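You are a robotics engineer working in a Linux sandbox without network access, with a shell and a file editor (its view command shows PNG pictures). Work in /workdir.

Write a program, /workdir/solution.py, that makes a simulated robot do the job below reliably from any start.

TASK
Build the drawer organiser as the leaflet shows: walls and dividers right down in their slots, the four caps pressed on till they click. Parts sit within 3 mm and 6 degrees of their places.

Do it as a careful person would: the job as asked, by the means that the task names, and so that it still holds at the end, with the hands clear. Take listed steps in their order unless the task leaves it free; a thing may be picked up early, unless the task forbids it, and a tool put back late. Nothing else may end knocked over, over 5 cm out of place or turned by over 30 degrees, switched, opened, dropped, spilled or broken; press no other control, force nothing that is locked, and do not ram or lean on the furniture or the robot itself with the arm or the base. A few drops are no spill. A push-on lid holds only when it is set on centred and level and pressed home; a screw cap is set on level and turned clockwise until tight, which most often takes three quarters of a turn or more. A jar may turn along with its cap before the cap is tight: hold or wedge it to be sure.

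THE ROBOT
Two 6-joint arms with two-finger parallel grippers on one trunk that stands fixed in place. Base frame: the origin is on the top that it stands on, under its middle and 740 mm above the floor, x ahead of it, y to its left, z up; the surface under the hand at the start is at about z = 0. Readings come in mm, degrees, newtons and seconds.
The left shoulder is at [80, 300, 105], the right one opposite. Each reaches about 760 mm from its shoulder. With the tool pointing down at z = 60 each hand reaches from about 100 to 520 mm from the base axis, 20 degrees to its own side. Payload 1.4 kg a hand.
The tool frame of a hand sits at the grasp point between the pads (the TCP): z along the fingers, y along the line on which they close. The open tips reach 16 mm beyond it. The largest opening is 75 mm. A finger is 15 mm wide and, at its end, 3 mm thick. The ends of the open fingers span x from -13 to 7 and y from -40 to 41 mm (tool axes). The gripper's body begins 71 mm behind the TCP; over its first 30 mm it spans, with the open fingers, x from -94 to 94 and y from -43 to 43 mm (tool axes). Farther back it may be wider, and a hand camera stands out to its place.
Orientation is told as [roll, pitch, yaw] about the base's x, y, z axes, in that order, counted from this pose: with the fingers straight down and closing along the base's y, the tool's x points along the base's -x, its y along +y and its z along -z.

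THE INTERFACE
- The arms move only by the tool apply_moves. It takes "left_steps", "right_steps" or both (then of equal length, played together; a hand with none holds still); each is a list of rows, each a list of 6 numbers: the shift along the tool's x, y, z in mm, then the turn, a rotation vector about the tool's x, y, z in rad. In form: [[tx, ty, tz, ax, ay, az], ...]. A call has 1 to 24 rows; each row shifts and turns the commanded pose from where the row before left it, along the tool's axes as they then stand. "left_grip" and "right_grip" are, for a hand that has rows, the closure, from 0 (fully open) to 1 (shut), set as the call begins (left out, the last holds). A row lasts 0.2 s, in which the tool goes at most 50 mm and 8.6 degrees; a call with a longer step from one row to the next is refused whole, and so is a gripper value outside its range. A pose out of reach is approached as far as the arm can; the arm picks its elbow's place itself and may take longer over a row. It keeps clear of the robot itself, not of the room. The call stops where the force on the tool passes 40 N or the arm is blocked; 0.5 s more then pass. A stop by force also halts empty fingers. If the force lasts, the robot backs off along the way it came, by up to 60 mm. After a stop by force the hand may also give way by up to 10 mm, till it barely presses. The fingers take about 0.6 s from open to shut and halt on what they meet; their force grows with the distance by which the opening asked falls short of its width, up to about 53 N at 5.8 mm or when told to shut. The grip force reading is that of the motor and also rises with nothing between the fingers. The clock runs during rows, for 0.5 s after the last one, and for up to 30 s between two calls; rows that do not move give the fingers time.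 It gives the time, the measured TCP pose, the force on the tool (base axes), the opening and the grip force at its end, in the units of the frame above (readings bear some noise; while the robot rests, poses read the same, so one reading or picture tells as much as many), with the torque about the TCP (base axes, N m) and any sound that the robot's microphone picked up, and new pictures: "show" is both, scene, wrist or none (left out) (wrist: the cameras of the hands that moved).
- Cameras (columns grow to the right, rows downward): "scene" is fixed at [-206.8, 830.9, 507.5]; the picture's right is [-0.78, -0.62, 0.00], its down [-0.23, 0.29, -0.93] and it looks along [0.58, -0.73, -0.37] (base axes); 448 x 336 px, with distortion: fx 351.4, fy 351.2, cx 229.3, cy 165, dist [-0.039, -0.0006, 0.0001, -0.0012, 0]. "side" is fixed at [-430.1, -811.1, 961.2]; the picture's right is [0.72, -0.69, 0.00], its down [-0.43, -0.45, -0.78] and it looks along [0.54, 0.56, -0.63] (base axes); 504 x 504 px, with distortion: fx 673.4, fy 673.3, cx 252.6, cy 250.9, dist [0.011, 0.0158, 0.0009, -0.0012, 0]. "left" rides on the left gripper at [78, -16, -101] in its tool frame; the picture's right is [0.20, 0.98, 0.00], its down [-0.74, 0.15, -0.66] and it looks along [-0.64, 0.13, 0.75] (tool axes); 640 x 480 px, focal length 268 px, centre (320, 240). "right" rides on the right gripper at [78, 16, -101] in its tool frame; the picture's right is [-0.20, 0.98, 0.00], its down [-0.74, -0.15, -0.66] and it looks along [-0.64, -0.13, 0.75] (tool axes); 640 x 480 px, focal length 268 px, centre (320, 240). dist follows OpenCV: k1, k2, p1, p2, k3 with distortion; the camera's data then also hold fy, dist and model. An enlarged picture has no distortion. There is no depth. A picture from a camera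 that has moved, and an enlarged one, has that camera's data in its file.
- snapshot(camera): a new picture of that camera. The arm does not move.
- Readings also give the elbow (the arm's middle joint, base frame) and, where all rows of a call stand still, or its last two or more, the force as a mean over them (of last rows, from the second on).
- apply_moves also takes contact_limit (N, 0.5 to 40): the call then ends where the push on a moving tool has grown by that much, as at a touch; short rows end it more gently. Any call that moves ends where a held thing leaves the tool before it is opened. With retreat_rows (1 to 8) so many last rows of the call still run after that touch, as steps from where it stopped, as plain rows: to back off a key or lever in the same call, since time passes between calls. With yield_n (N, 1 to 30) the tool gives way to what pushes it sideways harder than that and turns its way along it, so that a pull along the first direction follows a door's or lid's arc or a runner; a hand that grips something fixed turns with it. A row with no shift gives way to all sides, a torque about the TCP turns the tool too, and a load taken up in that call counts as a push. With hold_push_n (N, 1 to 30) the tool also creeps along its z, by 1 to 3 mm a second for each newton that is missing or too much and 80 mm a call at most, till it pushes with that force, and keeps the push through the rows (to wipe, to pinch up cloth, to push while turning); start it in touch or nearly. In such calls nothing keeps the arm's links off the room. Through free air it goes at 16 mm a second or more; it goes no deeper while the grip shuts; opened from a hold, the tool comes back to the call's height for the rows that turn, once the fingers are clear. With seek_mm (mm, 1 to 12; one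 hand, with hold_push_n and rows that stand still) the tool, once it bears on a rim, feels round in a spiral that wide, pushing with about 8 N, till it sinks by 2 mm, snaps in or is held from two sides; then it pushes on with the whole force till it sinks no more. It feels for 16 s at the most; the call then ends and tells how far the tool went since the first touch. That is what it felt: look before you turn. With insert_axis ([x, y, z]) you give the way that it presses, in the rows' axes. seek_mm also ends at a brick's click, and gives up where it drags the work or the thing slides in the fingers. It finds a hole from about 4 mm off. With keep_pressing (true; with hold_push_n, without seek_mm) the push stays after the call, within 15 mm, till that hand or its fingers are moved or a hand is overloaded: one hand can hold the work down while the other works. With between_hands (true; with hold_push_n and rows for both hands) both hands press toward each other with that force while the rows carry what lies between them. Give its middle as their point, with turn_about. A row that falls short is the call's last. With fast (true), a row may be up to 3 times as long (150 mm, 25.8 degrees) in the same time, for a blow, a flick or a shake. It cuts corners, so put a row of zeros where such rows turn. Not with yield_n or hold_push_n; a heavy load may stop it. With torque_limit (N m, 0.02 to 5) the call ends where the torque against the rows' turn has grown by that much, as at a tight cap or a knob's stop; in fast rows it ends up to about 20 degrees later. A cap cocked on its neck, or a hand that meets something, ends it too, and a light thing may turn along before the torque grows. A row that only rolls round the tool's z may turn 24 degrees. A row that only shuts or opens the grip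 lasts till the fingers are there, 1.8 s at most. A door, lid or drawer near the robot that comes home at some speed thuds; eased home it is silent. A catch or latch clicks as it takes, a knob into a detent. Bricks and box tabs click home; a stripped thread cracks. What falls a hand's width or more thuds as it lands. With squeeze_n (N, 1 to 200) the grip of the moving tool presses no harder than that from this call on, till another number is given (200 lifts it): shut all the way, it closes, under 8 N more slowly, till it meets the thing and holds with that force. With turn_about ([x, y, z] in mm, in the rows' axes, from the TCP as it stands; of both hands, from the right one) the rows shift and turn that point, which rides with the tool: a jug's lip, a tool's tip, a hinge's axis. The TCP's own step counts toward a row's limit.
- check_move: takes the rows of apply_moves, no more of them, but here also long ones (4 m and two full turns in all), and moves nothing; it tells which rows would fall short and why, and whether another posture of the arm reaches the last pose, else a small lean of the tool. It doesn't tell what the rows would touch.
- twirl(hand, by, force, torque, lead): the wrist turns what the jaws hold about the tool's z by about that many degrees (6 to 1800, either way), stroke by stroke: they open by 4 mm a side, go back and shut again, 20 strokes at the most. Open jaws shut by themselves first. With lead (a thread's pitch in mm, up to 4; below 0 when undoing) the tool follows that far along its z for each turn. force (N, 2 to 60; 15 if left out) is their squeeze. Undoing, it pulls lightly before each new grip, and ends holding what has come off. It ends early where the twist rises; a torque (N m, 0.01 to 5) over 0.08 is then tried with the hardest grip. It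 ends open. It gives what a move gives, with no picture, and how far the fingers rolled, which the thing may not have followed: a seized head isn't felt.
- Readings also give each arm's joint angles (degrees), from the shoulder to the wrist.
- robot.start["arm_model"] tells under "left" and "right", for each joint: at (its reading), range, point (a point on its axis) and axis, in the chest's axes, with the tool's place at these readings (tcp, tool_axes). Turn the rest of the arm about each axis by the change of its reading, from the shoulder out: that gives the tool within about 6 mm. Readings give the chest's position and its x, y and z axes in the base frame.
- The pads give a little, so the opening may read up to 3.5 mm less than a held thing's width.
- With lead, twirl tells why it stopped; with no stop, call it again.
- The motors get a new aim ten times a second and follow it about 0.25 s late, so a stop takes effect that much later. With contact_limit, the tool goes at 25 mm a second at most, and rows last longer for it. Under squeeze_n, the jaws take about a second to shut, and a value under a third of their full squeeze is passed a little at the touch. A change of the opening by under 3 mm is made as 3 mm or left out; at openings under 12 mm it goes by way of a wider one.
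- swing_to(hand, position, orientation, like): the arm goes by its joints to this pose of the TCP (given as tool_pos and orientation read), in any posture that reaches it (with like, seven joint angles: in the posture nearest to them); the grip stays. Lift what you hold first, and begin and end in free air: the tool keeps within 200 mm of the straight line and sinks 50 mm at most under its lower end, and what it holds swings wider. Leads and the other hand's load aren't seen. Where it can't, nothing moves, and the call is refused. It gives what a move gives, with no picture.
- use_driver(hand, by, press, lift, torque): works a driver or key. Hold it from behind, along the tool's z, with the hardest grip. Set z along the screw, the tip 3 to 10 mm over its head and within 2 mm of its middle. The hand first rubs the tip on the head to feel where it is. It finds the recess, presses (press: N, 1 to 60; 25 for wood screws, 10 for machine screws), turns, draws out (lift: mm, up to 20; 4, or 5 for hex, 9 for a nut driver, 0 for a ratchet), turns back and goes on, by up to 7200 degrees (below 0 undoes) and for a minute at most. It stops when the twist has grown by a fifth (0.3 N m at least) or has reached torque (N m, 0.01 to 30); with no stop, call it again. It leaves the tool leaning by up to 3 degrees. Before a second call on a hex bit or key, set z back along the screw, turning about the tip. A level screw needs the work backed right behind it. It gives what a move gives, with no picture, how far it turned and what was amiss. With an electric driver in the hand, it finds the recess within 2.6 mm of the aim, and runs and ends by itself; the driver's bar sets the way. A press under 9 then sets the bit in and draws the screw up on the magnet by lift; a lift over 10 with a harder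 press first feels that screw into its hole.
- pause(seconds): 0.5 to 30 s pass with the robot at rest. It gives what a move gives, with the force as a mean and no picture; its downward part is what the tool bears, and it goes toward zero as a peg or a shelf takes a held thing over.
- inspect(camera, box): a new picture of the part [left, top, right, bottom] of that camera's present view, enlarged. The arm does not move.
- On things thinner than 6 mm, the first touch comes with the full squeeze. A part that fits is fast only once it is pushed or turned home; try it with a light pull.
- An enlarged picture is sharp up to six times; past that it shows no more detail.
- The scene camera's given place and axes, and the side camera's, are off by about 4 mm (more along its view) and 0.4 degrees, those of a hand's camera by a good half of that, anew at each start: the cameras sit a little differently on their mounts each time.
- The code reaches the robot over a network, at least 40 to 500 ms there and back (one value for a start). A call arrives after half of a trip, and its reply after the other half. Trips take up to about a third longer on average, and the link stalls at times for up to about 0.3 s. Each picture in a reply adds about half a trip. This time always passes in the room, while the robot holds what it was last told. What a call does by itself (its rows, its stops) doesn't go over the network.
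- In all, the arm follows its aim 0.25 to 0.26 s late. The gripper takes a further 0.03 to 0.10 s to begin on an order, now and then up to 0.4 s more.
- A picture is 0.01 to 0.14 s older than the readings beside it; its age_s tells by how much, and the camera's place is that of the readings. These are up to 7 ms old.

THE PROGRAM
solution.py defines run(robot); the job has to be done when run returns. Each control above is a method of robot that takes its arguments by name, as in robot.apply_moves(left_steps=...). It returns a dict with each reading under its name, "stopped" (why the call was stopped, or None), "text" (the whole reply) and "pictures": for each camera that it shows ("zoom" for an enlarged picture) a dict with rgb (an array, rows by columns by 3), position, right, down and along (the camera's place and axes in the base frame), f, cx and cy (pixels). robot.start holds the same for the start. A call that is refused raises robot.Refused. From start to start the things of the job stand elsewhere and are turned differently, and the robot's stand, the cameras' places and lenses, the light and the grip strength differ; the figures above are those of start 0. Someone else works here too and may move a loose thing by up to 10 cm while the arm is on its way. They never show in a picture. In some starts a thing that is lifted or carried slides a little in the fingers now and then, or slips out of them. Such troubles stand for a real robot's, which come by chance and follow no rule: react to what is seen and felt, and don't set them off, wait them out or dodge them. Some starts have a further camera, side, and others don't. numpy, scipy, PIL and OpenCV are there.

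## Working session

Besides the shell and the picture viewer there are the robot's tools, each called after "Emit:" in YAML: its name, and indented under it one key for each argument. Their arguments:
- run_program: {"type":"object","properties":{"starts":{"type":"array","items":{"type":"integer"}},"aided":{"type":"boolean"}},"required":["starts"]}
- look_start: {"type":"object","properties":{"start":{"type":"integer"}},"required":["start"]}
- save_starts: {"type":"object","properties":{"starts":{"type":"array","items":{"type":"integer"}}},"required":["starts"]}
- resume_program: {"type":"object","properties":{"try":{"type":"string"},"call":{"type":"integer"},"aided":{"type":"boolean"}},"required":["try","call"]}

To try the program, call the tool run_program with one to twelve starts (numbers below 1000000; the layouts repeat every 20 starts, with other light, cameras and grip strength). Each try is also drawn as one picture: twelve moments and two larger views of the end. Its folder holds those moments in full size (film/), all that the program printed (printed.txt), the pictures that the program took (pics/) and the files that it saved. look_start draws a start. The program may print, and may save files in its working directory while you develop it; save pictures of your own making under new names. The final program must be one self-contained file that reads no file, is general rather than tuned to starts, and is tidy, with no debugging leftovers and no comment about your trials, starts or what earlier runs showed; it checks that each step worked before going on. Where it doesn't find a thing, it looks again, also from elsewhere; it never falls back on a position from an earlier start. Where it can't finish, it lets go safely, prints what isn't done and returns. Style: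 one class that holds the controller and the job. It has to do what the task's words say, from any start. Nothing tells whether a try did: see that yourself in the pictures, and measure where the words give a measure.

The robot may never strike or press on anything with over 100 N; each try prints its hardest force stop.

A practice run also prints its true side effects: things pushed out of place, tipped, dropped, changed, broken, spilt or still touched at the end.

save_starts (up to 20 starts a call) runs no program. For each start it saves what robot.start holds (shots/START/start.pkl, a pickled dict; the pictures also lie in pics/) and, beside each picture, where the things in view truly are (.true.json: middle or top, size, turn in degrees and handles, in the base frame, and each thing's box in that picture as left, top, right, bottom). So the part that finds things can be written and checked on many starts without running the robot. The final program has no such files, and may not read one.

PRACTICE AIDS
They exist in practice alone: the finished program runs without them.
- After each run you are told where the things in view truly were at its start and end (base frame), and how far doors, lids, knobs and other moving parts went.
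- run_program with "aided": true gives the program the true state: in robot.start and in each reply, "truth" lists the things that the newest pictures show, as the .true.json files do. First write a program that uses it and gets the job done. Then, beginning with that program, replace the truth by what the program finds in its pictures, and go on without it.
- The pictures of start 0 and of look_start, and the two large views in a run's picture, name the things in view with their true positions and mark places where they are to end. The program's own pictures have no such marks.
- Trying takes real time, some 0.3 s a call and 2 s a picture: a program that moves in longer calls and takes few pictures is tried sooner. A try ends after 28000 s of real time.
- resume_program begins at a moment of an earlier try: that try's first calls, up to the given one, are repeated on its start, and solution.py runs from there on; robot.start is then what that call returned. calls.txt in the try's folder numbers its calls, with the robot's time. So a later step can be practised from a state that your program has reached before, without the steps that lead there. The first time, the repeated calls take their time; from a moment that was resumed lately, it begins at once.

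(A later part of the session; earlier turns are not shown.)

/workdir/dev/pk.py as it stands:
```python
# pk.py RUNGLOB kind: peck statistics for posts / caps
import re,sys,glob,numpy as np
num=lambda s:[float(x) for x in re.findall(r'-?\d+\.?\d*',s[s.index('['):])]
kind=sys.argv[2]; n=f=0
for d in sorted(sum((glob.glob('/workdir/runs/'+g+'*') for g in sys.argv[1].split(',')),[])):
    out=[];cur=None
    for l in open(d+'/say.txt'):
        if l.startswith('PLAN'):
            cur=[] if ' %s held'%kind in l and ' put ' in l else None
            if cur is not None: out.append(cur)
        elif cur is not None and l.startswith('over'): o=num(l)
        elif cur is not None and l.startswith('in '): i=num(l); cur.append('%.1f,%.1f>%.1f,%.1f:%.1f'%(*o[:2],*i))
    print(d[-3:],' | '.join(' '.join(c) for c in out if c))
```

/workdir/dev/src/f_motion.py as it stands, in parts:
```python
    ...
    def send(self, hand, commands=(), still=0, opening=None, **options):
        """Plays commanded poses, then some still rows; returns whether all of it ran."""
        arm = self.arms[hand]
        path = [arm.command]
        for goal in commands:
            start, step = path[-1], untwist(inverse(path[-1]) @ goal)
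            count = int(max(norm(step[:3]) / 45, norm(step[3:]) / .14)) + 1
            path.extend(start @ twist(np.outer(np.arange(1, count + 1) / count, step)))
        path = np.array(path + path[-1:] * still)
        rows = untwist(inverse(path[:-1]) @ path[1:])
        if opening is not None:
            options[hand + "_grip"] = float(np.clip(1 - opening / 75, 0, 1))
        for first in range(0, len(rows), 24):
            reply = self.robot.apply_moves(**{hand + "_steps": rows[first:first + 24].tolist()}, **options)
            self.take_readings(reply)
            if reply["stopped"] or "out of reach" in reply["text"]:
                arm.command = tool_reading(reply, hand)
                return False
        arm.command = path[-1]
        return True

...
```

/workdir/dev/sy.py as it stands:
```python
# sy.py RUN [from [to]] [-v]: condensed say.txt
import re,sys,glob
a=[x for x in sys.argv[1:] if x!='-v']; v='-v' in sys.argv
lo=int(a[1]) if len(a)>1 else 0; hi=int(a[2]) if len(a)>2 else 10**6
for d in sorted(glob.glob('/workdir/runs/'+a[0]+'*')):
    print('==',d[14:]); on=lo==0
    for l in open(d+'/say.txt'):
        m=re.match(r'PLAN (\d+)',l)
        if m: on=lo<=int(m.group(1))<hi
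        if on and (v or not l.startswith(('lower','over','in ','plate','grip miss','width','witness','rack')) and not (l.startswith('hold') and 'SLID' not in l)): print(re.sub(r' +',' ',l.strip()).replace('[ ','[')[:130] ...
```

Emit:
run_program:
  starts: [160,161,163,168,169,170,171,172,176,179]
  aided: true

```text
start 160: the program ran to its end; ended at 2921 s after 1284 calls; force stops 0; side effects: insert leaflet on the floor; picture: runs/037_start160/film.png
truly, at the start (base frame, mm): organiser bottom middle [310.0, -68.0, 6.0], turned -1.0 degrees; corner post middle [377.0, 328.0, 41.0], turned -166.0 degrees; corner post middle [435.0, 96.0, 32.0], turned 102.0 degrees; corner post middle [405.0, 224.0, 41.0], turned -90.0 degrees; corner post middle [375.0, 130.0, 41.0], turned -27.0 degrees; long organiser wall middle [248.0, 255.0, 37.0], turned -90.0 degrees; short organiser wall middle [353.0, -248.0, 37.0], turned -11.0 degrees; long organiser wall middle [294.0, 255.0, 37.0], turned -90.0 degrees; short organiser wall middle [344.0, -295.0, 37.0], turned -11.0 degrees; long divider middle [340.0, 255.0, 37.0], turned -90.0 degrees; cross divider middle [335.0, -342.0, 37.0], turned -11.0 degrees; cross divider middle [326.0, -389.0, 37.0], turned -11.0 degrees; cross divider middle [317.0, -436.0, 37.0], turned -11.0 degrees; post cap middle [438.0, 359.0, 18.0], turned 39.0 degrees; post cap middle [470.0, 286.0, 19.0], turned -90.0 degrees; post cap middle [470.0, 224.0, 19.0], turned -90.0 degrees
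truly, at the end (base frame, mm): organiser bottom middle [291.0, -77.0, 6.0], turned 18.0 degrees; corner post middle [434.0, -125.0, 35.0], turned 107.0 degrees; corner post middle [200.0, -198.0, 35.0], turned 18.0 degrees; corner post middle [146.0, -31.0, 35.0], turned -72.0 degrees; corner post middle [536.0, -401.0, 12.0], turned 37.0 degrees; long organiser wall middle [264.0, 5.0, 40.0], turned 17.0 degrees; short organiser wall middle [512.0, -143.0, 3.0], turned -122.0 degrees; long organiser wall middle [220.0, 486.0, 28.0], turned -130.0 degrees; short organiser wall middle [173.0, -114.0, 40.0], turned 108.0 degrees; long divider middle [339.0, 255.0, 37.0], turned -90.0 degrees; cross divider middle [335.0, -342.0, 37.0], turned -11.0 degrees; cross divider middle [326.0, -389.0, 37.0], turned -11.0 degrees; cross divider middle [317.0, -436.0, 37.0], turned -11.0 degrees; post cap middle [437.0, 360.0, 18.0], turned 39.0 degrees; post cap middle [469.0, 287.0, 19.0], turned -90.0 degrees; post cap middle [469.0, 225.0, 19.0], turned -90.0 degrees
Stopped: too many failures (dev)
Not done: post, long wall, short wall, long divider, cross divider, cross divider, cross divider, cap, cap, cap, cap
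failed 9

start 161: the program ran to its end; ended at 1626 s after 669 calls; force stops 0; side effects: none; picture: runs/037_start161/film.png
truly, at the start (base frame, mm): organiser bottom middle [351.0, 23.0, 6.0], turned -177.0 degrees; corner post middle [405.0, 448.0, 41.0], turned -90.0 degrees; corner post middle [390.0, 201.0, 32.0], turned -43.0 degrees; corner post middle [405.0, 324.0, 41.0], turned -90.0 degrees; corner post middle [405.0, 262.0, 41.0], turned -90.0 degrees; long organiser wall middle [248.0, 355.0, 37.0], turned -90.0 degrees; short organiser wall middle [335.0, -160.0, 37.0], turned 0.0 degrees; long organiser wall middle [294.0, 355.0, 37.0], turned -90.0 degrees; short organiser wall middle [335.0, -208.0, 37.0], turned 0.0 degrees; long divider middle [340.0, 355.0, 37.0], turned -90.0 degrees; cross divider middle [335.0, -256.0, 37.0], turned 0.0 degrees; cross divider middle [334.0, -304.0, 37.0], turned 0.0 degrees; cross divider middle [334.0, -352.0, 37.0], turned 0.0 degrees; post cap middle [496.0, 455.0, 18.0], turned -170.0 degrees; post cap middle [431.0, 376.0, 18.0], turned 86.0 degrees; post cap middle [470.0, 324.0, 19.0], turned -90.0 degrees
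truly, at the end (base frame, mm): organiser bottom middle [351.0, 23.0, 6.0], turned -177.0 degrees; corner post middle [224.0, 104.0, 35.0], turned -86.0 degrees; corner post middle [469.0, 118.0, 35.0], turned -177.0 degrees; corner post middle [233.0, -72.0, 35.0], turned 3.0 degrees; corner post middle [479.0, -58.0, 35.0], turned 93.0 degrees; long organiser wall middle [356.0, -65.0, 40.0], turned -177.0 degrees; short organiser wall middle [474.0, 30.0, 40.0], turned -87.0 degrees; long organiser wall middle [347.0, 111.0, 40.0], turned -177.0 degrees; short organiser wall middle [228.0, 16.0, 40.0], turned 93.0 degrees; long divider middle [352.0, 22.0, 40.0], turned -177.0 degrees; cross divider middle [421.0, 26.0, 40.0], turned 93.0 degrees; cross divider middle [367.0, 23.0, 40.0], turned 93.0 degrees; cross divider middle [306.0, 20.0, 40.0], turned 93.0 degrees; post cap middle [479.0, -58.0, 68.0], turned -177.0 degrees; post cap middle [469.0, 118.0, 68.0], turned 93.0 degrees; post cap middle [233.0, -72.0, 68.0], turned 93.0 degrees
The organiser is built.
failed 0

start 163: the program ran to its end; ended at 1988 s after 861 calls; force stops 0; side effects: none; picture: runs/037_start163/film.png
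truly, at the start (base frame, mm): organiser bottom middle [360.0, -50.0, 6.0], turned -90.0 degrees; corner post middle [398.0, 350.0, 41.0], turned -93.0 degrees; corner post middle [524.0, 85.0, 32.0], turned -73.0 degrees; corner post middle [392.0, 226.0, 41.0], turned -93.0 degrees; corner post middle [389.0, 164.0, 41.0], turned -93.0 degrees; long organiser wall middle [237.0, 265.0, 37.0], turned -93.0 degrees; short organiser wall middle [322.0, -244.0, 37.0], turned -7.0 degrees; long organiser wall middle [283.0, 263.0, 37.0], turned -93.0 degrees; short organiser wall middle [316.0, -292.0, 37.0], turned -7.0 degrees; long divider middle [329.0, 260.0, 37.0], turned -93.0 degrees; cross divider middle [310.0, -339.0, 37.0], turned -7.0 degrees; cross divider middle [304.0, -387.0, 37.0], turned -7.0 degrees; cross divider middle [298.0, -435.0, 37.0], turned -7.0 degrees; post cap middle [463.0, 347.0, 19.0], turned -93.0 degrees; post cap middle [434.0, 277.0, 18.0], turned -80.0 degrees; post cap middle [481.0, 227.0, 17.0], turned 2.0 degrees
truly, at the end (base frame, mm): organiser bottom middle [360.0, -50.0, 6.0], turned -90.0 degrees; corner post middle [272.0, -173.0, 35.0], turned 0.0 degrees; corner post middle [448.0, 73.0, 35.0], turned -180.0 degrees; corner post middle [448.0, -173.0, 35.0], turned 90.0 degrees; corner post middle [272.0, 73.0, 35.0], turned -90.0 degrees; long organiser wall middle [448.0, -50.0, 40.0], turned -90.0 degrees; short organiser wall middle [359.0, 73.0, 40.0], turned 0.0 degrees; long organiser wall middle [272.0, -50.0, 40.0], turned -90.0 degrees; short organiser wall middle [361.0, -173.0, 40.0], turned 0.0 degrees; long divider middle [360.0, -51.0, 40.0], turned -90.0 degrees; cross divider middle [359.0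, 20.0, 40.0], turned 0.0 degrees; cross divider middle [359.0, -34.0, 40.0], turned 0.0 degrees; cross divider middle [360.0, -96.0, 40.0], turned 0.0 degrees; post cap middle [448.0, 73.0, 68.0], turned 180.0 degrees; post cap middle [272.0, 73.0, 68.0], turned -180.0 degrees; post cap middle [272.0, -173.0, 68.0], turned 0.0 degrees
The organiser is built.
failed 1

start 168: the program ran to its end; ended at 1945 s after 938 calls; force stops 0; side effects: none; picture: runs/037_start168/film.png
truly, at the start (base frame, mm): organiser bottom middle [374.0, -148.0, 6.0], turned -172.0 degrees; corner post middle [405.0, 298.0, 41.0], turned -90.0 degrees; corner post middle [535.0, 49.0, 32.0], turned 177.0 degrees; corner post middle [372.0, 183.0, 41.0], turned 11.0 degrees; corner post middle [377.0, 127.0, 41.0], turned 93.0 degrees; long organiser wall middle [248.0, 205.0, 37.0], turned -90.0 degrees; short organiser wall middle [294.0, -315.0, 37.0], turned -4.0 degrees; long organiser wall middle [294.0, 205.0, 37.0], turned -90.0 degrees; short organiser wall middle [291.0, -363.0, 37.0], turned -4.0 degrees; long divider middle [340.0, 205.0, 37.0], turned -90.0 degrees; cross divider middle [288.0, -410.0, 37.0], turned -4.0 degrees; cross divider middle [285.0, -458.0, 37.0], turned -4.0 degrees; cross divider middle [282.0, -506.0, 37.0], turned -4.0 degrees; post cap middle [502.0, 299.0, 18.0], turned 73.0 degrees; post cap middle [431.0, 241.0, 17.0], turned 69.0 degrees; post cap middle [470.0, 174.0, 19.0], turned -90.0 degrees
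truly, at the end (base frame, mm): organiser bottom middle [374.0, -148.0, 6.0], turned -172.0 degrees; corner post middle [265.0, -253.0, 35.0], turned 9.0 degrees; corner post middle [483.0, -43.0, 35.0], turned -172.0 degrees; corner post middle [239.0, -79.0, 35.0], turned -82.0 degrees; corner post middle [509.0, -217.0, 35.0], turned 98.0 degrees; long organiser wall middle [361.0, -61.0, 40.0], turned -172.0 degrees; short organiser wall middle [496.0, -130.0, 40.0], turned -82.0 degrees; long organiser wall middle [387.0, -235.0, 40.0], turned -171.0 degrees; short organiser wall middle [252.0, -166.0, 40.0], turned 99.0 degrees; long divider middle [374.0, -148.0, 40.0], turned -172.0 degrees; cross divider middle [443.0, -137.0, 40.0], turned 98.0 degrees; cross divider middle [390.0, -146.0, 40.0], turned 98.0 degrees; cross divider middle [328.0, -155.0, 40.0], turned 98.0 degrees; post cap middle [509.0, -217.0, 68.0], turned 9.0 degrees; post cap middle [483.0, -43.0, 68.0], turned 8.0 degrees; post cap middle [239.0, -79.0, 68.0], turned -172.0 degrees
The organiser is built.
failed 2

start 169: the program ran to its end; ended at 1722 s after 763 calls; force stops 0; side effects: none; picture: runs/037_start169/film.png
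truly, at the start (base frame, mm): organiser bottom middle [325.0, -61.0, 6.0], turned -92.0 degrees; corner post middle [372.0, 363.0, 41.0], turned 8.0 degrees; corner post middle [405.0, 286.0, 41.0], turned -90.0 degrees; corner post middle [405.0, 224.0, 41.0], turned -90.0 degrees; corner post middle [462.0, 67.0, 12.0], turned 39.0 degrees; long organiser wall middle [248.0, 255.0, 37.0], turned -90.0 degrees; short organiser wall middle [338.0, -267.0, 37.0], turned -6.0 degrees; long organiser wall middle [294.0, 255.0, 37.0], turned -90.0 degrees; short organiser wall middle [332.0, -315.0, 37.0], turned -6.0 degrees; long divider middle [340.0, 255.0, 37.0], turned -90.0 degrees; cross divider middle [327.0, -363.0, 37.0], turned -6.0 degrees; cross divider middle [322.0, -411.0, 37.0], turned -6.0 degrees; cross divider middle [317.0, -458.0, 37.0], turned -6.0 degrees; post cap middle [470.0, 348.0, 19.0], turned -90.0 degrees; post cap middle [470.0, 286.0, 19.0], turned -90.0 degrees; post cap middle [470.0, 224.0, 19.0], turned -90.0 degrees
truly, at the end (base frame, mm): organiser bottom middle [325.0, -61.0, 6.0], turned -92.0 degrees; corner post middle [417.0, 59.0, 35.0], turned 178.0 degrees; corner post middle [408.0, -187.0, 35.0], turned 88.0 degrees; corner post middle [232.0, -180.0, 35.0], turned -2.0 degrees; corner post middle [241.0, 66.0, 35.0], turned -92.0 degrees; long organiser wall middle [413.0, -64.0, 40.0], turned -92.0 degrees; short organiser wall middle [320.0, -184.0, 40.0], turned -2.0 degrees; long organiser wall middle [236.0, -57.0, 40.0], turned -92.0 degrees; short organiser wall middle [329.0, 62.0, 40.0], turned -2.0 degrees; long divider middle [324.0, -61.0, 40.0], turned -92.0 degrees; cross divider middle [324.0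, -45.0, 40.0], turned -2.0 degrees; cross divider middle [327.0, 9.0, 40.0], turned -2.0 degrees; cross divider middle [322.0, -107.0, 40.0], turned -2.0 degrees; post cap middle [408.0, -187.0, 68.0], turned -2.0 degrees; post cap middle [232.0, -180.0, 68.0], turned 178.0 degrees; post cap middle [417.0, 59.0, 68.0], turned -92.0 degrees
The organiser is built.
failed 0

start 170: the program ran to its end; ended at 2791 s after 1282 calls; force stops 0; side effects: none; picture: runs/037_start170/film.png
truly, at the start (base frame, mm): organiser bottom middle [334.0, -109.0, 6.0], turned -169.0 degrees; corner post middle [369.0, 274.0, 21.0], turned -28.0 degrees; corner post middle [430.0, 31.0, 19.0], turned -79.0 degrees; corner post middle [405.0, 174.0, 41.0], turned -90.0 degrees; corner post middle [382.0, 81.0, 41.0], turned 82.0 degrees; long organiser wall middle [248.0, 205.0, 37.0], turned -90.0 degrees; short organiser wall middle [325.0, -311.0, 37.0], turned 0.0 degrees; long organiser wall middle [294.0, 205.0, 37.0], turned -90.0 degrees; short organiser wall middle [325.0, -359.0, 37.0], turned 0.0 degrees; long divider middle [338.0, 205.0, 37.0], turned -90.0 degrees; cross divider middle [325.0, -407.0, 37.0], turned 0.0 degrees; cross divider middle [326.0, -455.0, 37.0], turned 0.0 degrees; cross divider middle [326.0, -503.0, 37.0], turned 0.0 degrees; post cap middle [524.0, 273.0, 9.0], turned -179.0 degrees; post cap middle [382.0, 235.0, 17.0], turned -31.0 degrees; post cap middle [470.0, 174.0, 19.0], turned -90.0 degrees
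truly, at the end (base frame, mm): organiser bottom middle [330.0, -111.0, 6.0], turned -168.0 degrees; corner post middle [192.0, -51.0, 35.0], turned -78.0 degrees; corner post middle [432.0, 0.0, 35.0], turned -166.0 degrees; corner post middle [229.0, -223.0, 35.0], turned 12.0 degrees; corner post middle [469.0, -172.0, 35.0], turned 102.0 degrees; long organiser wall middle [311.0, -26.0, 40.0], turned -168.0 degrees; short organiser wall middle [451.0, -86.0, 40.0], turned -78.0 degrees; long organiser wall middle [349.0, -198.0, 40.0], turned -168.0 degrees; short organiser wall middle [210.0, -137.0, 40.0], turned 102.0 degrees; long divider middle [331.0, -112.0, 40.0], turned -168.0 degrees; cross divider middle [399.0, -97.0, 40.0], turned -78.0 degrees; cross divider middle [346.0, -109.0, 40.0], turned 102.0 degrees; cross divider middle [285.0, -121.0, 40.0], turned 102.0 degrees; post cap middle [229.0, -223.0, 68.0], turned -168.0 degrees; post cap middle [192.0, -51.0, 68.0], turned 12.0 degrees; post cap middle [469.0, -172.0, 68.0], turned -168.0 degrees
The organiser is built.
failed 4

start 171: the program ran to its end; ended at 1777 s after 790 calls; force stops 0; side effects: none; picture: runs/037_start171/film.png
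truly, at the start (base frame, mm): organiser bottom middle [322.0, -5.0, 6.0], turned 83.0 degrees; corner post middle [405.0, 398.0, 41.0], turned -90.0 degrees; corner post middle [443.0, 154.0, 32.0], turned -71.0 degrees; corner post middle [369.0, 247.0, 25.0], turned -25.0 degrees; corner post middle [371.0, 191.0, 21.0], turned -22.0 degrees; long organiser wall middle [248.0, 305.0, 37.0], turned -90.0 degrees; short organiser wall middle [349.0, -213.0, 37.0], turned -5.0 degrees; long organiser wall middle [294.0, 305.0, 37.0], turned -90.0 degrees; short organiser wall middle [345.0, -261.0, 37.0], turned -5.0 degrees; long divider middle [338.0, 305.0, 37.0], turned -90.0 degrees; cross divider middle [341.0, -309.0, 37.0], turned -5.0 degrees; cross divider middle [337.0, -357.0, 37.0], turned -5.0 degrees; cross divider middle [333.0, -405.0, 37.0], turned -5.0 degrees; post cap middle [470.0, 398.0, 19.0], turned -90.0 degrees; post cap middle [470.0, 336.0, 19.0], turned -90.0 degrees; post cap middle [497.0, 259.0, 18.0], turned 69.0 degrees
truly, at the end (base frame, mm): organiser bottom middle [322.0, -5.0, 6.0], turned 83.0 degrees; corner post middle [394.0, -139.0, 35.0], turned 83.0 degrees; corner post middle [425.0, 106.0, 35.0], turned 173.0 degrees; corner post middle [250.0, 128.0, 35.0], turned -97.0 degrees; corner post middle [219.0, -116.0, 35.0], turned -7.0 degrees; long organiser wall middle [409.0, -17.0, 40.0], turned 83.0 degrees; short organiser wall middle [306.0, -127.0, 40.0], turned -7.0 degrees; long organiser wall middle [234.0, 6.0, 40.0], turned 83.0 degrees; short organiser wall middle [337.0, 117.0, 40.0], turned -7.0 degrees; long divider middle [322.0, -6.0, 40.0], turned 83.0 degrees; cross divider middle [320.0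, -21.0, 40.0], turned -7.0 degrees; cross divider middle [313.0, -75.0, 40.0], turned -7.0 degrees; cross divider middle [327.0, 40.0, 40.0], turned -7.0 degrees; post cap middle [219.0, -116.0, 68.0], turned 83.0 degrees; post cap middle [250.0, 128.0, 68.0], turned -97.0 degrees; post cap middle [394.0, -139.0, 68.0], turned -7.0 degrees
The organiser is built.
failed 1

start 172: the program ran to its end; ended at 1814 s after 869 calls; force stops 0; side effects: none; picture: runs/037_start172/film.png
truly, at the start (base frame, mm): organiser bottom middle [281.0, -25.0, 6.0], turned -173.0 degrees; corner post middle [315.0, 336.0, 41.0], turned -30.0 degrees; corner post middle [379.0, 334.0, 33.0], turned -86.0 degrees; corner post middle [349.0, 274.0, 41.0], turned -87.0 degrees; corner post middle [352.0, 212.0, 41.0], turned -87.0 degrees; long organiser wall middle [191.0, 297.0, 37.0], turned -87.0 degrees; short organiser wall middle [265.0, -203.0, 37.0], turned 1.0 degrees; long organiser wall middle [237.0, 300.0, 37.0], turned -87.0 degrees; short organiser wall middle [266.0, -251.0, 37.0], turned 1.0 degrees; long divider middle [283.0, 302.0, 37.0], turned -87.0 degrees; cross divider middle [267.0, -299.0, 37.0], turned 1.0 degrees; cross divider middle [268.0, -347.0, 37.0], turned 1.0 degrees; cross divider middle [268.0, -395.0, 37.0], turned 1.0 degrees; post cap middle [435.0, 393.0, 18.0], turned 96.0 degrees; post cap middle [411.0, 339.0, 19.0], turned -89.0 degrees; post cap middle [414.0, 278.0, 19.0], turned -87.0 degrees
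truly, at the end (base frame, mm): organiser bottom middle [281.0, -25.0, 6.0], turned -173.0 degrees; corner post middle [149.0, 48.0, 35.0], turned -83.0 degrees; corner post middle [170.0, -127.0, 35.0], turned 7.0 degrees; corner post middle [414.0, -98.0, 35.0], turned 97.0 degrees; corner post middle [393.0, 77.0, 35.0], turned -173.0 degrees; long organiser wall middle [271.0, 62.0, 40.0], turned 7.0 degrees; short organiser wall middle [403.0, -11.0, 40.0], turned 97.0 degrees; long organiser wall middle [292.0, -113.0, 40.0], turned 7.0 degrees; short organiser wall middle [159.0, -40.0, 40.0], turned 97.0 degrees; long divider middle [281.0, -25.0, 40.0], turned 7.0 degrees; cross divider middle [327.0, -20.0, 40.0], turned 97.0 degrees; cross divider middle [265.0, -27.0, 40.0], turned 97.0 degrees; cross divider middle [212.0, -33.0, 40.0], turned 97.0 degrees; post cap middle [149.0, 48.0, 68.0], turned 7.0 degrees; post cap middle [170.0, -127.0, 68.0], turned 97.0 degrees; post cap middle [414.0, -98.0, 68.0], turned -173.0 degrees
The organiser is built.
failed 1

start 176: the program ran to its end; ended at 1767 s after 741 calls; force stops 0; side effects: none; picture: runs/037_start176/film.png
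truly, at the start (base frame, mm): organiser bottom middle [339.0, -3.0, 6.0], turned -84.0 degrees; corner post middle [429.0, 404.0, 41.0], turned 19.0 degrees; corner post middle [405.0, 336.0, 41.0], turned -90.0 degrees; corner post middle [448.0, 140.0, 12.0], turned 46.0 degrees; corner post middle [369.0, 241.0, 21.0], turned 16.0 degrees; long organiser wall middle [248.0, 305.0, 37.0], turned -90.0 degrees; short organiser wall middle [265.0, -206.0, 37.0], turned 7.0 degrees; long organiser wall middle [294.0, 305.0, 37.0], turned -90.0 degrees; short organiser wall middle [270.0, -254.0, 37.0], turned 7.0 degrees; long divider middle [338.0, 305.0, 37.0], turned -90.0 degrees; cross divider middle [276.0, -301.0, 37.0], turned 7.0 degrees; cross divider middle [281.0, -349.0, 37.0], turned 7.0 degrees; cross divider middle [287.0, -397.0, 37.0], turned 7.0 degrees; post cap middle [500.0, 398.0, 18.0], turned -64.0 degrees; post cap middle [503.0, 343.0, 18.0], turned -54.0 degrees; post cap middle [495.0, 203.0, 18.0], turned -116.0 degrees
truly, at the end (base frame, mm): organiser bottom middle [339.0, -3.0, 6.0], turned -84.0 degrees; corner post middle [415.0, 128.0, 35.0], turned -174.0 degrees; corner post middle [439.0, -117.0, 35.0], turned 96.0 degrees; corner post middle [239.0, 110.0, 35.0], turned -84.0 degrees; corner post middle [264.0, -135.0, 35.0], turned 6.0 degrees; long organiser wall middle [427.0, 5.0, 40.0], turned 96.0 degrees; short organiser wall middle [326.0, 120.0, 40.0], turned 6.0 degrees; long organiser wall middle [251.0, -13.0, 40.0], turned 96.0 degrees; short organiser wall middle [351.0, -126.0, 40.0], turned 6.0 degrees; long divider middle [338.0, -4.0, 40.0], turned 96.0 degrees; cross divider middle [334.0, 42.0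, 40.0], turned 6.0 degrees; cross divider middle [340.0, -20.0, 40.0], turned 6.0 degrees; cross divider middle [345.0, -73.0, 40.0], turned 6.0 degrees; post cap middle [439.0, -117.0, 68.0], turned -174.0 degrees; post cap middle [239.0, 110.0, 68.0], turned -174.0 degrees; post cap middle [415.0, 128.0, 68.0], turned -85.0 degrees
The organiser is built.
failed 1

start 179: the program ran to its end; ended at 2010 s after 1010 calls; force stops 0; side effects: none; picture: runs/037_start179/film.png
truly, at the start (base frame, mm): organiser bottom middle [403.0, 51.0, 6.0], turned 170.0 degrees; corner post middle [439.0, 447.0, 33.0], turned 179.0 degrees; corner post middle [593.0, 212.0, 32.0], turned -44.0 degrees; corner post middle [439.0, 241.0, 30.0], turned 51.0 degrees; corner post middle [466.0, 189.0, 12.0], turned -165.0 degrees; long organiser wall middle [248.0, 355.0, 37.0], turned -90.0 degrees; short organiser wall middle [318.0, -149.0, 37.0], turned 5.0 degrees; long organiser wall middle [294.0, 355.0, 37.0], turned -90.0 degrees; short organiser wall middle [322.0, -197.0, 37.0], turned 5.0 degrees; long divider middle [340.0, 355.0, 37.0], turned -90.0 degrees; cross divider middle [326.0, -245.0, 37.0], turned 5.0 degrees; cross divider middle [330.0, -292.0, 37.0], turned 5.0 degrees; cross divider middle [335.0, -340.0, 37.0], turned 5.0 degrees; post cap middle [471.0, 448.0, 19.0], turned -91.0 degrees; post cap middle [470.0, 386.0, 19.0], turned -90.0 degrees; post cap middle [470.0, 324.0, 19.0], turned -90.0 degrees
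truly, at the end (base frame, mm): organiser bottom middle [403.0, 51.0, 6.0], turned 170.0 degrees; corner post middle [296.0, 158.0, 35.0], turned -99.0 degrees; corner post middle [510.0, -56.0, 35.0], turned 80.0 degrees; corner post middle [539.0, 118.0, 35.0], turned 170.0 degrees; corner post middle [267.0, -16.0, 35.0], turned -10.0 degrees; long organiser wall middle [387.0, -36.0, 40.0], turned 171.0 degrees; short organiser wall middle [524.0, 30.0, 40.0], turned 81.0 degrees; long organiser wall middle [417.0, 138.0, 40.0], turned 171.0 degrees; short organiser wall middle [281.0, 71.0, 40.0], turned 80.0 degrees; long divider middle [402.0, 51.0, 40.0], turned 170.0 degrees; cross divider middle [471.0, 39.0, 40.0], turned 80.0 degrees; cross divider middle [418.0, 48.0, 40.0], turned 80.0 degrees; cross divider middle [356.0, 58.0, 40.0], turned 80.0 degrees; post cap middle [510.0, -56.0, 68.0], turned 170.0 degrees; post cap middle [296.0, 158.0, 68.0], turned 81.0 degrees; post cap middle [539.0, 118.0, 68.0], turned -100.0 degrees
The organiser is built.
failed 2
```

```bash
cd /workdir; cd dev; python3 sy.py 037_start160 | grep -v '^rack\|^seat' | cut -c1-125 | head -120; grep -h 'checkpoint end' ../runs/037*/say.txt
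```

```text
== 037_start160
examine post [353.4 134.9 41. ] q 0.62 mg 30.61 col 0.82 tilt 0.85
examine post [353.5 133.4 41.6] q 0.91 mg 48.58 col 0.78 tilt 0.28
examine post [413.7 101.1 33.2] q 0.71 mg 50.65 col 0.89 tilt 0.21
examine post [354.8 333.3 41.9] q 0.86 mg 71.05 col 0.84 tilt 0.16
examine post [382.1 228.8 42.4] q 0.70 mg 49.69 col 0.61 tilt 0.60
examine cap [415.9 364.6 18.4] q 0.81 mg 121.53 col 0.90 tilt 1.66
examine cap [448. 230.3 18.1] q 0.69 mg 125.66 col 0.88 tilt 3.04
examine cap [449.5 292.2 18.3] q 0.73 mg 99.45 col 0.89 tilt 2.61
examine cap [497.7 161.8 12.8] q 0.65 mg 54.85 col 0.84 tilt 89.43
direction [6. 5.5]
checkpoint postpost 150 t6 cpu25 mb407
PLAN 150 post loose [353. 133. 19.] -> [123. 88.] left put 1.83 t6 cpu25 mb407
sight post left q 0.87 189 [-0.1 1.5 -0.2 -0.1 -0.3 0.1]
PLAN 156 post held [353. 135. 18.] -> [123. 88.] left put 1.11 t6 cpu26 mb407
PLAN 174 post loose [414. 101. 10.] -> [123. -88.] right put 2.19 t7 cpu26 mb407
sight post right q 0.80 268 [0.4 0.2 -0.2 0.1 0.2 -0. ]
PLAN 183 post held [414. 101. 10.] -> [123. -88.] right put 1.27 t7 cpu27 mb407
PLAN 199 post loose [355. 333. 19.] -> [-123. -88.] left put 1.85 t8 cpu27 mb407
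sight post left q 0.82 261 [1.8 -0. -1.2 -0.2 0.2 -0.7]
PLAN 207 post held [357. 333. 18.] -> [-123. -88.] left put 1.30 t8 cpu28 mb407
PLAN 222 post loose [382. 229. 19.] -> [-123. 88.] left put 1.25 t9 cpu28 mb407
sight post left q 0.94 149 [1.9 -0.9 -1.6 0.1 -0.2 -0.5]
PLAN 231 post held [384. 228. 18.] -> [-123. 88.] left put 0.71 t9 cpu29 mb407
hold 2 0.36 0.86 266 mv 10.93 SLID [-1.2 -0.1 9.3 0.3 -5.8 0. ]
FAILED 237
PLAN 237 post held [384. 228. 18.] -> [-123. 88.] left put 3.72 t9 cpu29 mb407
checkpoint longwall 272 t11 cpu31 mb407
PLAN 272 short wall loose [335. -244. 8.] -> [123. 0.] right put 1.79 t11 cpu32 mb407
sight short wall right q 0.88 107 [-0.5 -1.9 -0.6 0.5 -0.1 -0.3]
PLAN 278 short wall held [334. -246. 8.] -> [123. 0.] right put 1.15 t11 cpu32 mb407
PLAN 313 long wall loose [227. 258. 7.] -> [0. 88.] left put 1.44 t13 cpu33 mb407
sight long wall left q 0.75 206 [0.6 -0.7 0. -0. 0.5 -0.1]
PLAN 322 long wall held [227. 258. 7.] -> [0. 88.] left put 0.88 t14 cpu33 mb407
PLAN 343 short wall loose [326. -291. 8.] -> [-123. 0.] right put 1.32 t15 cpu33 mb407
sight short wall right q 0.86 142 [-1.1 -2.6 -0. 0.3 -0.4 -0.5]
PLAN 353 short wall held [325. -294. 8.] -> [-123. 0.] right put 0.80 t16 cpu34 mb407
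PLAN 368 long wall loose [273. 259. 8.] -> [0. -88.] left put 2.56 t16 cpu34 mb407
sight long wall left q 0.83 171 [0.3 1.3 0.2 0.4 -0.4 -0.1]
PLAN 379 long wall held [273. 260. 8.] -> [0. -88.] left put 1.74 t17 cpu35 mb407
hold 1 0.63 0.86 96 mv 17.60 SLID [0.3 0.2 6.7 0.6 5.6 0.4]
hold 2 0.55 0.84 193 mv 5.72 SLID [2. -0.7 -3.9 -0.3 -0.3 0.1]
FAILED 390
PLAN 390 long wall held [273. 260. 8.] -> [0. -88.] left hand over 34.28 t17 cpu36 mb407
sight long wall right q 0.79 183 [-0.2 3.1 -1.6 0.9 -0.1 1.1]
PLAN 409 long wall held [348. 62. 197.] -> [0. -88.] right hand over 10.92 t19 cpu36 mb407
sight long wall left q 0.84 200 [-0.6 -1.2 0.6 -0.7 0.3 -1.3]
PLAN 429 long wall held [445. -36. 164.] -> [0. -88.] left put 1.72 t20 cpu37 mb407
NO PLATE right 0.26 583
UNSEATED long wall
[476] heard: thud, thud
UNSEATED post
UNSEATED post
examine post [414.1 -139.6 17.1] q 0.28 mg 5.86 col 0.64 tilt 84.39
examine post [419.9 -164.8 12.1] q 0.80 mg 51.96 col 0.67 tilt 90.55
examine post [199.1 -235.3 13.9] q 0.50 mg 5.32 col 0.72 tilt 86.98
examine post [198.5 -228. 12.6] q 0.83 mg 37.54 col 0.83 tilt 89.88
ASIDE 518 post [197.3 -205. 12.5] 1.73
sight post right q 0.83 224 [0.2 -0.5 -0.3 0.2 -0.3 0. ]
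examine post [482. 74.7 12.1] q 0.76 mg 21.63 col 0.77 tilt 90.58
examine long wall [334.3 -243.2 14.1] q 0.36 mg 10.18 col 0.87 tilt 91.28
examine long wall [370.8 -328.5 141.8] q 0.43 mg 4.63 col 0.76 tilt 99.54
examine long wall [673.5 -366.8 83.7] q 0.47 mg 2.18 col 0.84 tilt 124.26
PLAN 563 post loose [416. -142. 12.] -> [123. -88.] right set down 10.27 t30 cpu71 mb420
sight post right q 0.77 191 [-0.7 -0.1 -0.6 -0.1 0.4 -0.4]
PLAN 571 post held [415. -142. 12.] -> [123. -88.] right set down 7.57 t31 cpu74 mb420
FAILED 577
PLAN 577 post held [415. -142. 12.] -> [123. -88.] right hand over 34.08 t32 cpu77 mb420
[583] heard: thud
sight post left q 0.64 258 [0.1 0.1 0.2 0.9 0.7 0.2]
PLAN 599 post held [337. 140. 126.] -> [123. -88.] left hand over 11.02 t33 cpu80 mb420
hold 1 0.62 0.78 173 mv 3.25 SLID [-2.7 0.1 -1.3 1.3 2.4 -0. ]
FAILED 605
PLAN 605 post held [337. 140. 126.] -> [123. -88.] left hand over 10.83 t34 cpu83 mb420
sight post right q 0.56 300 [-0. 0.2 0.3 0.6 0. 0.1]
PLAN 620 post held [466. 49. 175.] -> [123. -88.] right put 1.42 t35 cpu84 mb420
NO PLATE right 0.33 453
hold 2 0.34 0.56 297 mv 9.59 SLID [8.8 -0.1 -3.4 0.1 1.7 0.3]
FAILED 628
PLAN 628 post held [466. 49. 175.] -> [123. -88.] right put 4.24 t36 cpu86 mb420
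NO PLATE left 0.28 459
hold 2 0.29 0.82 279 mv 8.24 SLID [-7.8 0. 0.4 0.4 -0.9 0.3]
FAILED 703
PLAN 703 post held [466. 49. 175.] -> [123. -88.] right set down 6.04 t41 cpu92 mb420
hold 2 0.38 0.79 318 mv 1.81 SLID [-1.3 -0.7 3.1 0.6 -1.4 0.5]
NO PLATE right 0.26 433
HIGH short wall
tip left 12.91 2.01
NO PLATE left 0.14 363
push left 8 [-3.9 3.1 -20.6] [-4.4 4.6 -2.2]
push left 15 [-8. 3.2 -36.4] [-1.2 1.7 0. ]
NO PLATE left 0.12 242
NO PLATE right 0.19 436
NO PLATE right 0.16 573
HIGH post
tip left 12.23 1.56
push left 8 [-2.2 5. -17. ] [-2.1 1.8 -0.5]
push left 15 [-4.3 10. -34.7] [1.3 -0.3 -0.2]
PLAN 780 post loose [351. -185. 9.] -> [123. -88.] right put 1.54 t44 cpu99 mb420
sight post right q 0.79 189 [0.2 0.8 -0.8 -0.1 0.3 0.8]
PLAN 788 post held [351. -184. 8.] -> [123. -88.] right put 1.06 t44 cpu100 mb420
FAILED 861
PLAN 861 post held [351. -184. 8.] -> [123. -88.] right put 4.09 t48 cpu102 mb420
FAILED 936
PLAN 936 post held [351. -184. 8.] -> [123. -88.] right set down 6.04 t52 cpu107 mb420
NO PLATE left 0.37 287
NO PLATE left 0.35 387
NO PLATE right 0.16 290
UNSEATED short wall
NO PLATE left 0.20 192
NO PLATE right 0.14 265
NO PLATE right 0.14 260
HIGH post
tip left 12.25 1.54
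push left 8 [-2.9 -1.2 -15.6] [-4.3 4. -1.9]
push left 15 [-1.3 -1.8 -24. ] [3.3 -3.1 4.9]
ASIDE 999 post [284.5 -113.7 21. ] 0.47
sight post right q 0.81 189 [0.2 0.6 -0.5 -0.4 0.1 -0. ]
examine post [495. -307.4 12.4] q 0.91 mg 46.07 col 0.76 tilt 90.31
examine short wall [371.4 -63.2 15. ] q 0.89 mg 27.97 col 1.00 tilt 90.02
checkpoint end 1284 t68 cpu154 mb420
checkpoint end 669 t32 cpu58 mb401
checkpoint end 861 t40 cpu100 mb450
checkpoint end 938 t41 cpu98 mb410
checkpoint end 763 t35 cpu86 mb400
checkpoint end 1282 t59 cpu157 mb401
checkpoint end 790 t37 cpu91 mb401
checkpoint end 869 t37 cpu95 mb402
checkpoint end 741 t37 cpu83 mb400
checkpoint end 1010 t42 cpu127 mb553
```

View /workdir/runs/037_start160/film.png

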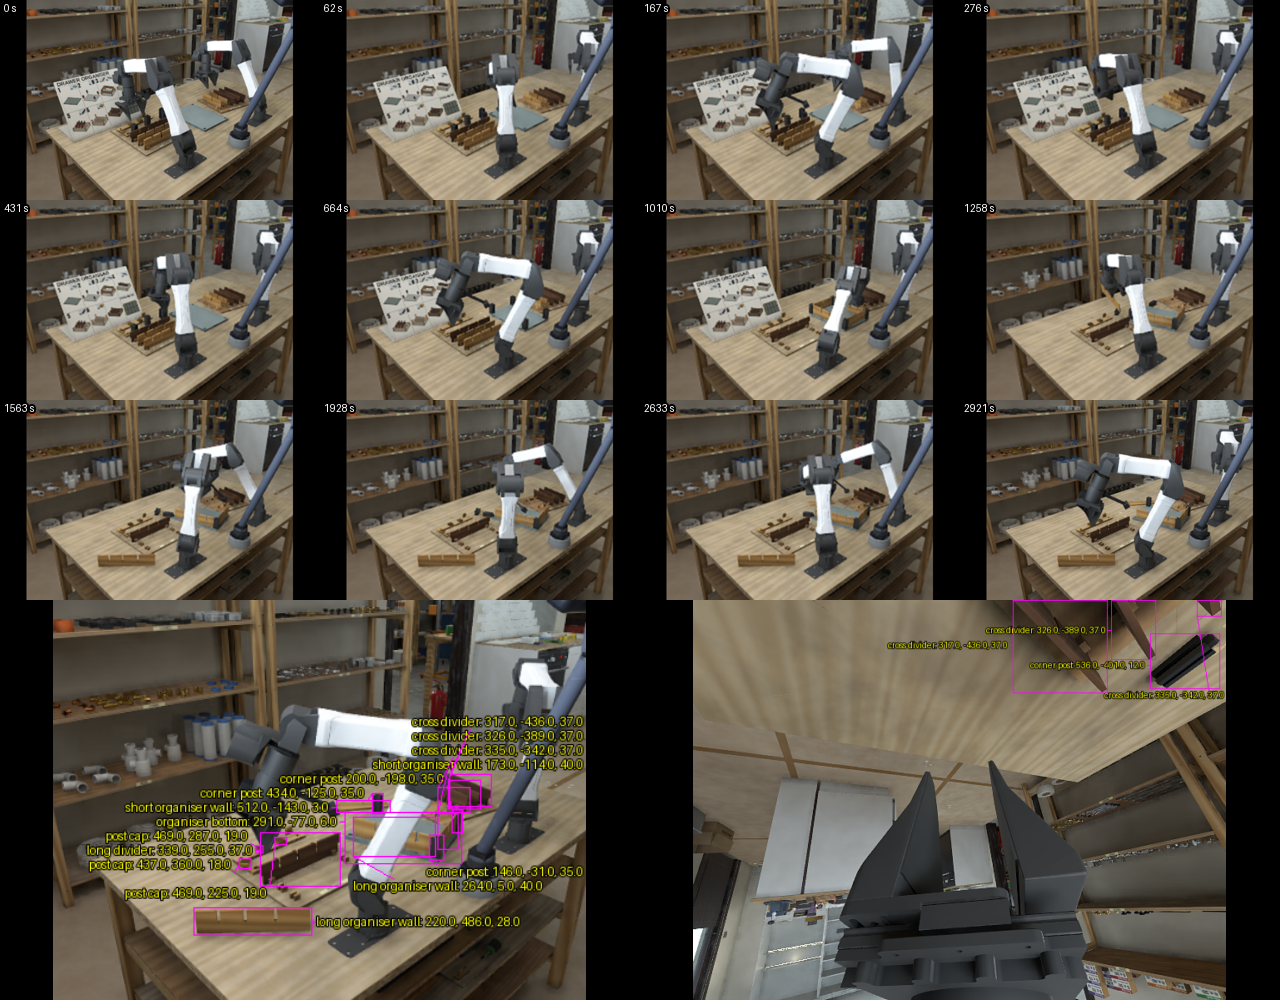

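```bash
cd /workdir/runs/037_start160; awk '/PLAN 429/{f=1} f{print} /UNSEATED long/{exit}' say.txt | cut -c1-140 | sed 's/  */ /g'; awk '$1>=436 && $1<=478' log.txt | sed 's/ left joints allow.*\]//; s/ right joints allow.*\]//; s/M \[[^]]*\] //; s/apply_moves //; s/J \[[^]]*\]//' | cut -c1-150
```

```text
PLAN 429 long wall held [445. -36. 164.] -> [ 0. -88.] left put 1.72 t20 cpu37 mb407
plate left 0.86 519 1 [ 0.3 -0.3 -0. ]
hold 1 0.77 0.81 83 mv 3.65 [ 0.1 -0.3 0.2 -0. -0.1 0.2]
over [-1.3 1.9 57.3 -1.3 1.8 55.6]
in 439 [-1. 2.1 44. -1. 2.2 41.8]
lower 439 [-1. 2.1 44. -1. 2.2 41.8] 0
lower 440 [-1. 2. 29.8 -1. 2.1 27.3] 0
over [-0.2 2.4 28.6 -0.2 2.6 27.6]
in 447 [-0.2 2. 16.3 -0.2 2.7 15.5]
lower 447 [-0.2 2. 16.3 -0.2 2.7 15.5] 0
lower 448 [-0. 2. 2.5 -0. 2.7 1.7] 0
plate left 0.51 909 20 [15.3 26.2 8.9]
plate right 0.43 754 0 [ 0.1 -0.3 0.1]
seat long wall 0.90 0.90 237 [ 0.3 -0.2]
seat long wall 0.06 0.18 462 [14.3 13.7]
seat short wall 0.60 0.59 177 [ 1.1 -0.1]
seat short wall 0.84 0.80 145 [-0.1 -0.1]
seat post 0.66 0.64 135 [-0.]
seat post 0.07 0.14 288 [0.2]
seat post 0.38 0.70 154 [9.5]
seat post 0.90 0.90 178 [0.2]
plate left 0.61 786 1 [-0.5 -0.5 -0.1]
NO PLATE right 0.26 583
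plate left 0.56 663 0 [ 0.1 -0.8 0.1]
seat long wall 0.21 0.23 397 [-0.1 -0.3]
UNSEATED long wall
436 left rows 1 pos [314.4, -163.5, 128.9] F [-0.5, 1.8, -0.8] w 5.3 
437 left rows 1 pos [313.9, -163.4, 129.0] F [1.4, -5.9, 0.1] w 5.3 
438 left rows 1 pos [313.9, -163.6, 127.7] F [0.5, -2.3, 1.3] w 5.3 
439 left rows 16 pos [313.6, -170.6, 112.4] F [0.4, 1.1, 0.1] w 5.3 
440 left rows 4 pos [313.5, -171.3, 97.9] F [-0.2, 2.2, -0.9] w 5.3 
441 left rows 1 pos [314.4, -170.9, 96.4] F [0.8, -3.6, 0.1] w 5.3 
442 left rows 1 pos [314.2, -170.6, 99.3] F [0.2, -0.2, -0.9] w 5.3 
443 left rows 1 pos [313.7, -171.1, 100.4] F [0.2, 1.7, -2.3] w 5.3 
444 left rows 1 pos [313.1, -172.2, 98.8] F [3.0, -6.8, 0.2] w 5.3 
445 left rows 1 pos [313.9, -171.5, 97.1] F [0.4, -1.2, 0.2] w 5.3 
446 left rows 1 pos [315.1, -170.3, 97.6] F [-1.5, 7.0, -2.8] w 5.3 
447 left rows 6 pos [314.6, -170.5, 85.4] F [-0.4, -0.4, 0.0] w 5.3 
448 left rows 4 pos [314.8, -170.6, 71.6] F [-1.7, 4.7, -0.4] w 5.3 
449 left rows 1 pos [314.8, -170.1, 72.6] F [1.1, -5.0, 1.7] w 5.3 
450 left rows 3 pos [314.0, -166.1, 70.8] F [-1.6, 4.3, 0.0] w 18.2 
451 left rows 8 pos [315.0, -163.4, 112.9] F [2.1, -6.8, 1.3] w 18.2 
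452 left rows 14 pos [379.2, -46.0, 240.8] F [2.6, -2.0, 0.7] w 5.0 
453 snapshot  taken
454 left rows 24 pos [376.0, 365.1, 245.3] F [2.5, 0.1, 1.5] w 5.0 
455 left rows 21 pos [188.8, 481.1, 213.1] F [1.1, -0.6, 1.3] w 5.0 
456 right rows 20 pos [281.3, -197.2, 183.8] F [0.4, -1.0, 0.8] w 0.0 
457 snapshot  taken
458 right rows 20 pos [189.4, -481.5, 213.2] F [0.1, 0.4, -0.3] w 0.0 
459 left rows 24 pos [349.9, -30.0, 230.8] F [-0.9, 1.6, -1.0] w 5.0 
460 left rows 8 pos [249.8, -140.8, 225.6] F [-0.6, 0.7, -0.7] w 5.0 
461 snapshot  taken
462 inspect  1.63 times; it has an f, cx and cy of its own
463 left rows 24 pos [265.7, 448.1, 221.6] F [1.5, 1.0, 0.7] w 5.0 
464 left rows 8 pos [188.0, 479.3, 209.4] F [0.8, 0.9, 0.6] w 5.0 
465 right rows 20 pos [410.9, -158.1, 189.5] F [-1.4, -0.2, -1.3] w 0.0 
466 snapshot  taken
467 right rows 20 pos [188.1, -480.3, 214.1] F [0.8, -1.3, 0.8] w 0.0 
468 left rows 24 pos [420.7, -97.8, 183.9] F [0.3, 0.7, 0.0] w 5.0 
469 left rows 1 pos [420.7, -97.8, 183.8] F [0.6, -0.2, -0.4] w 5.0 
470 snapshot  taken
471 inspect  1.45 times; it has an f, cx and cy of its own
472 left rows 10 pos [497.7, -113.1, 147.1] F [-0.7, -0.7, -0.5] w 5.0 
473 snapshot  taken
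474 inspect  2.16 times; it has an f, cx and cy of its own
475 left rows 24 pos [386.6, 416.1, 234.4] F [3.5, 0.4, 2.3] w 5.0 
476 left rows 10 pos [189.4, 480.8, 211.4] F [1.1, 0.0, 0.0] w 5.0  / heard: thud, thud
477 right rows 20 pos [469.4, -181.6, 130.6] F [-1.1, -0.1, -0.3] w 0.0 
478 snapshot  taken
```

```bash
cd /workdir/runs/037_start160; awk '$1>=428 && $1<=453' lag.txt; ls | grep -E '^o04[2-5]'; cd /workdir/dev; python3 - <<'E'
import numpy as np,glob
for d in sorted(glob.glob('/workdir/runs/037*')):
    L=[l.split() for l in open(d+'/lag.txt')]
    for h in('left','right'):
        a=np.array([[float(x) for x in l[8:]] for l in L if l[1]==h]); print(d[-3:],h[0],len(a),'med|lag|',np.round(np.median(abs(a),0),2),'90%',np.round(np.percentile(abs(a),90,0),2))
E
```

```text
429 right -55.07 -24.96 105.62 69.25 1.08 0.32 0.07 -0.04 -0.62 0.75 -1.08 -0.32
430 left -71.61 52.7 30.58 81.6 19.39 -105.8 -0.24 -0.38 -0.06 1.94 0.07 -0.15
433 left -70.47 35.66 65.85 56.23 16.62 -106.22 -0.1 -0.07 -0.5 -0.48 -0.83 -0.05
434 left -70.75 35.72 65.5 56.55 15.87 -106.19 0.01 -0.03 -0.61 -1.31 -0.74 0.02
435 left -70.57 35.82 65.09 56.47 15.89 -106.22 -0.2 -0.09 -0.31 -1.53 -0.7 0.14
436 left -70.63 35.91 65.22 56.83 15.92 -106.16 -0.21 -0.24 0.26 -1.9 -0.68 0.18
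437 left -70.68 35.85 65.3 56.83 15.94 -106.1 -0.22 -0.32 0.35 -1.89 -0.67 0.18
438 left -70.68 35.83 65.62 56.5 15.9 -106.2 -0.27 -0.4 0.12 -1.56 -0.61 0.28
439 left -71.86 47.46 47.76 71.33 19.12 -105.75 -0.31 0.72 -0.97 0.28 0.65 0.24
440 left -71.92 47.66 50.65 68.71 19.23 -105.72 -0.22 -0.06 -0.51 0.01 0.6 0.12
441 left -71.8 47.34 51.59 67.87 19.17 -105.81 -0.31 0.05 -1.35 0.52 0.65 0.2
442 left -71.98 47.53 50.78 68.66 19.76 -105.58 -0.29 -0.02 -0.91 0.11 0.5 0.11
443 left -72.01 47.42 50.7 68.67 19.62 -105.59 -0.32 0.02 -0.84 -0.5 -0.08 0.04
444 left -72.12 47.92 50.15 68.94 19.67 -105.51 -0.24 -0.45 -0.29 -1.16 -0.16 -0.11
445 left -71.97 47.72 50.85 68.45 19.53 -105.81 -0.32 -0.7 -0.08 -0.98 -0.08 0.05
446 left -71.81 47.51 51.11 68.34 19.53 -105.7 -0.44 -0.76 -0.53 -0.89 -0.04 0.13
447 left -71.86 47.0 54.84 64.91 19.51 -105.54 -0.12 0.02 -0.4 -0.14 0.1 -0.07
448 left -71.84 47.02 57.94 61.78 19.5 -105.56 -0.2 0.23 -0.59 0.11 0.12 -0.11
449 left -71.82 46.22 59.25 60.68 19.48 -105.61 -0.02 0.8 -1.32 1.1 0.02 0.05
450 left -71.85 46.42 59.12 61.86 19.77 -105.44 0.0 0.6 -1.18 -0.08 -0.26 -0.12
451 left -71.66 47.59 47.29 73.29 19.81 -105.62 -0.09 -0.2 0.25 -0.62 -0.06 0.07
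452 left -45.17 25.06 51.86 76.18 -20.65 -93.77 0.29 -2.65 3.69 -3.52 -1.77 0.41
o0431_plate.jpg
o0432_hold.jpg
o0453_plate.jpg
o0457_plate.jpg
160 l 311 med|lag| [0.15 0.29 0.3  0.3  0.22 0.16] 90% [0.42 0.73 0.77 0.87 0.59 0.55]
160 r 525 med|lag| [0.11 0.26 0.3  0.41 0.21 0.15] 90% [0.32 0.79 1.05 1.51 0.86 0.41]
161 l 294 med|lag| [0.09 0.26 0.27 0.29 0.15 0.12] 90% [0.27 0.69 0.76 0.72 0.44 0.36]
161 r 157 med|lag| [0.12 0.23 0.24 0.22 0.16 0.15] 90% [0.32 0.67 0.69 0.61 0.46 0.36]
163 l 281 med|lag| [0.11 0.28 0.19 0.19 0.16 0.15] 90% [0.28 0.59 0.54 0.47 0.45 0.4 ]
163 r 283 med|lag| [0.09 0.26 0.23 0.23 0.18 0.13] 90% [0.26 0.67 0.63 0.6  0.46 0.35]
168 l 253 med|lag| [0.12 0.24 0.29 0.22 0.13 0.14] 90% [0.34 0.59 0.7  0.59 0.43 0.43]
168 r 391 med|lag| [0.13 0.26 0.26 0.26 0.14 0.13] 90% [0.36 0.74 0.81 0.75 0.43 0.41]
169 l 286 med|lag| [0.12 0.26 0.26 0.22 0.15 0.12] 90% [0.29 0.66 0.7  0.62 0.44 0.35]
169 r 224 med|lag| [0.12 0.25 0.22 0.27 0.17 0.12] 90% [0.3  0.64 0.72 0.74 0.44 0.36]
170 l 434 med|lag| [0.15 0.3  0.34 0.28 0.2  0.16] 90% [0.34 0.77 0.83 0.7  0.49 0.42]
170 r 446 med|lag| [0.12 0.3  0.31 0.3  0.16 0.15] 90% [0.36 0.76 0.86 0.72 0.52 0.44]
171 l 310 med|lag| [0.12 0.32 0.3  0.28 0.15 0.13] 90% [0.34 0.87 0.77 0.66 0.4  0.33]
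171 r 208 med|lag| [0.14 0.26 0.24 0.19 0.15 0.12] 90% [0.39 0.67 0.57 0.51 0.48 0.36]
172 l 300 med|lag| [0.11 0.22 0.22 0.24 0.16 0.12] 90% [0.31 0.61 0.66 0.67 0.39 0.35]
172 r 261 med|lag| [0.12 0.24 0.22 0.2  0.16 0.12] 90% [0.3  0.56 0.6  0.57 0.39 0.36]
176 l 295 med|lag| [0.08 0.28 0.26 0.25 0.15 0.11] 90% [0.26 0.73 0.77 0.63 0.44 0.34]
176 r 215 med|lag| [0.12 0.2  0.28 0.22 0.17 0.1 ] 90% [0.31 0.59 0.69 0.61 0.41 0.31]
179 l 356 med|lag| [0.13 0.31 0.27 0.25 0.19 0.14] 90% [0.35 0.78 0.9  0.8  0.61 0.48]
179 r 319 med|lag| [0.13 0.3  0.26 0.26 0.14 0.13] 90% [0.34 0.84 0.8  0.72 0.45 0.37]
```

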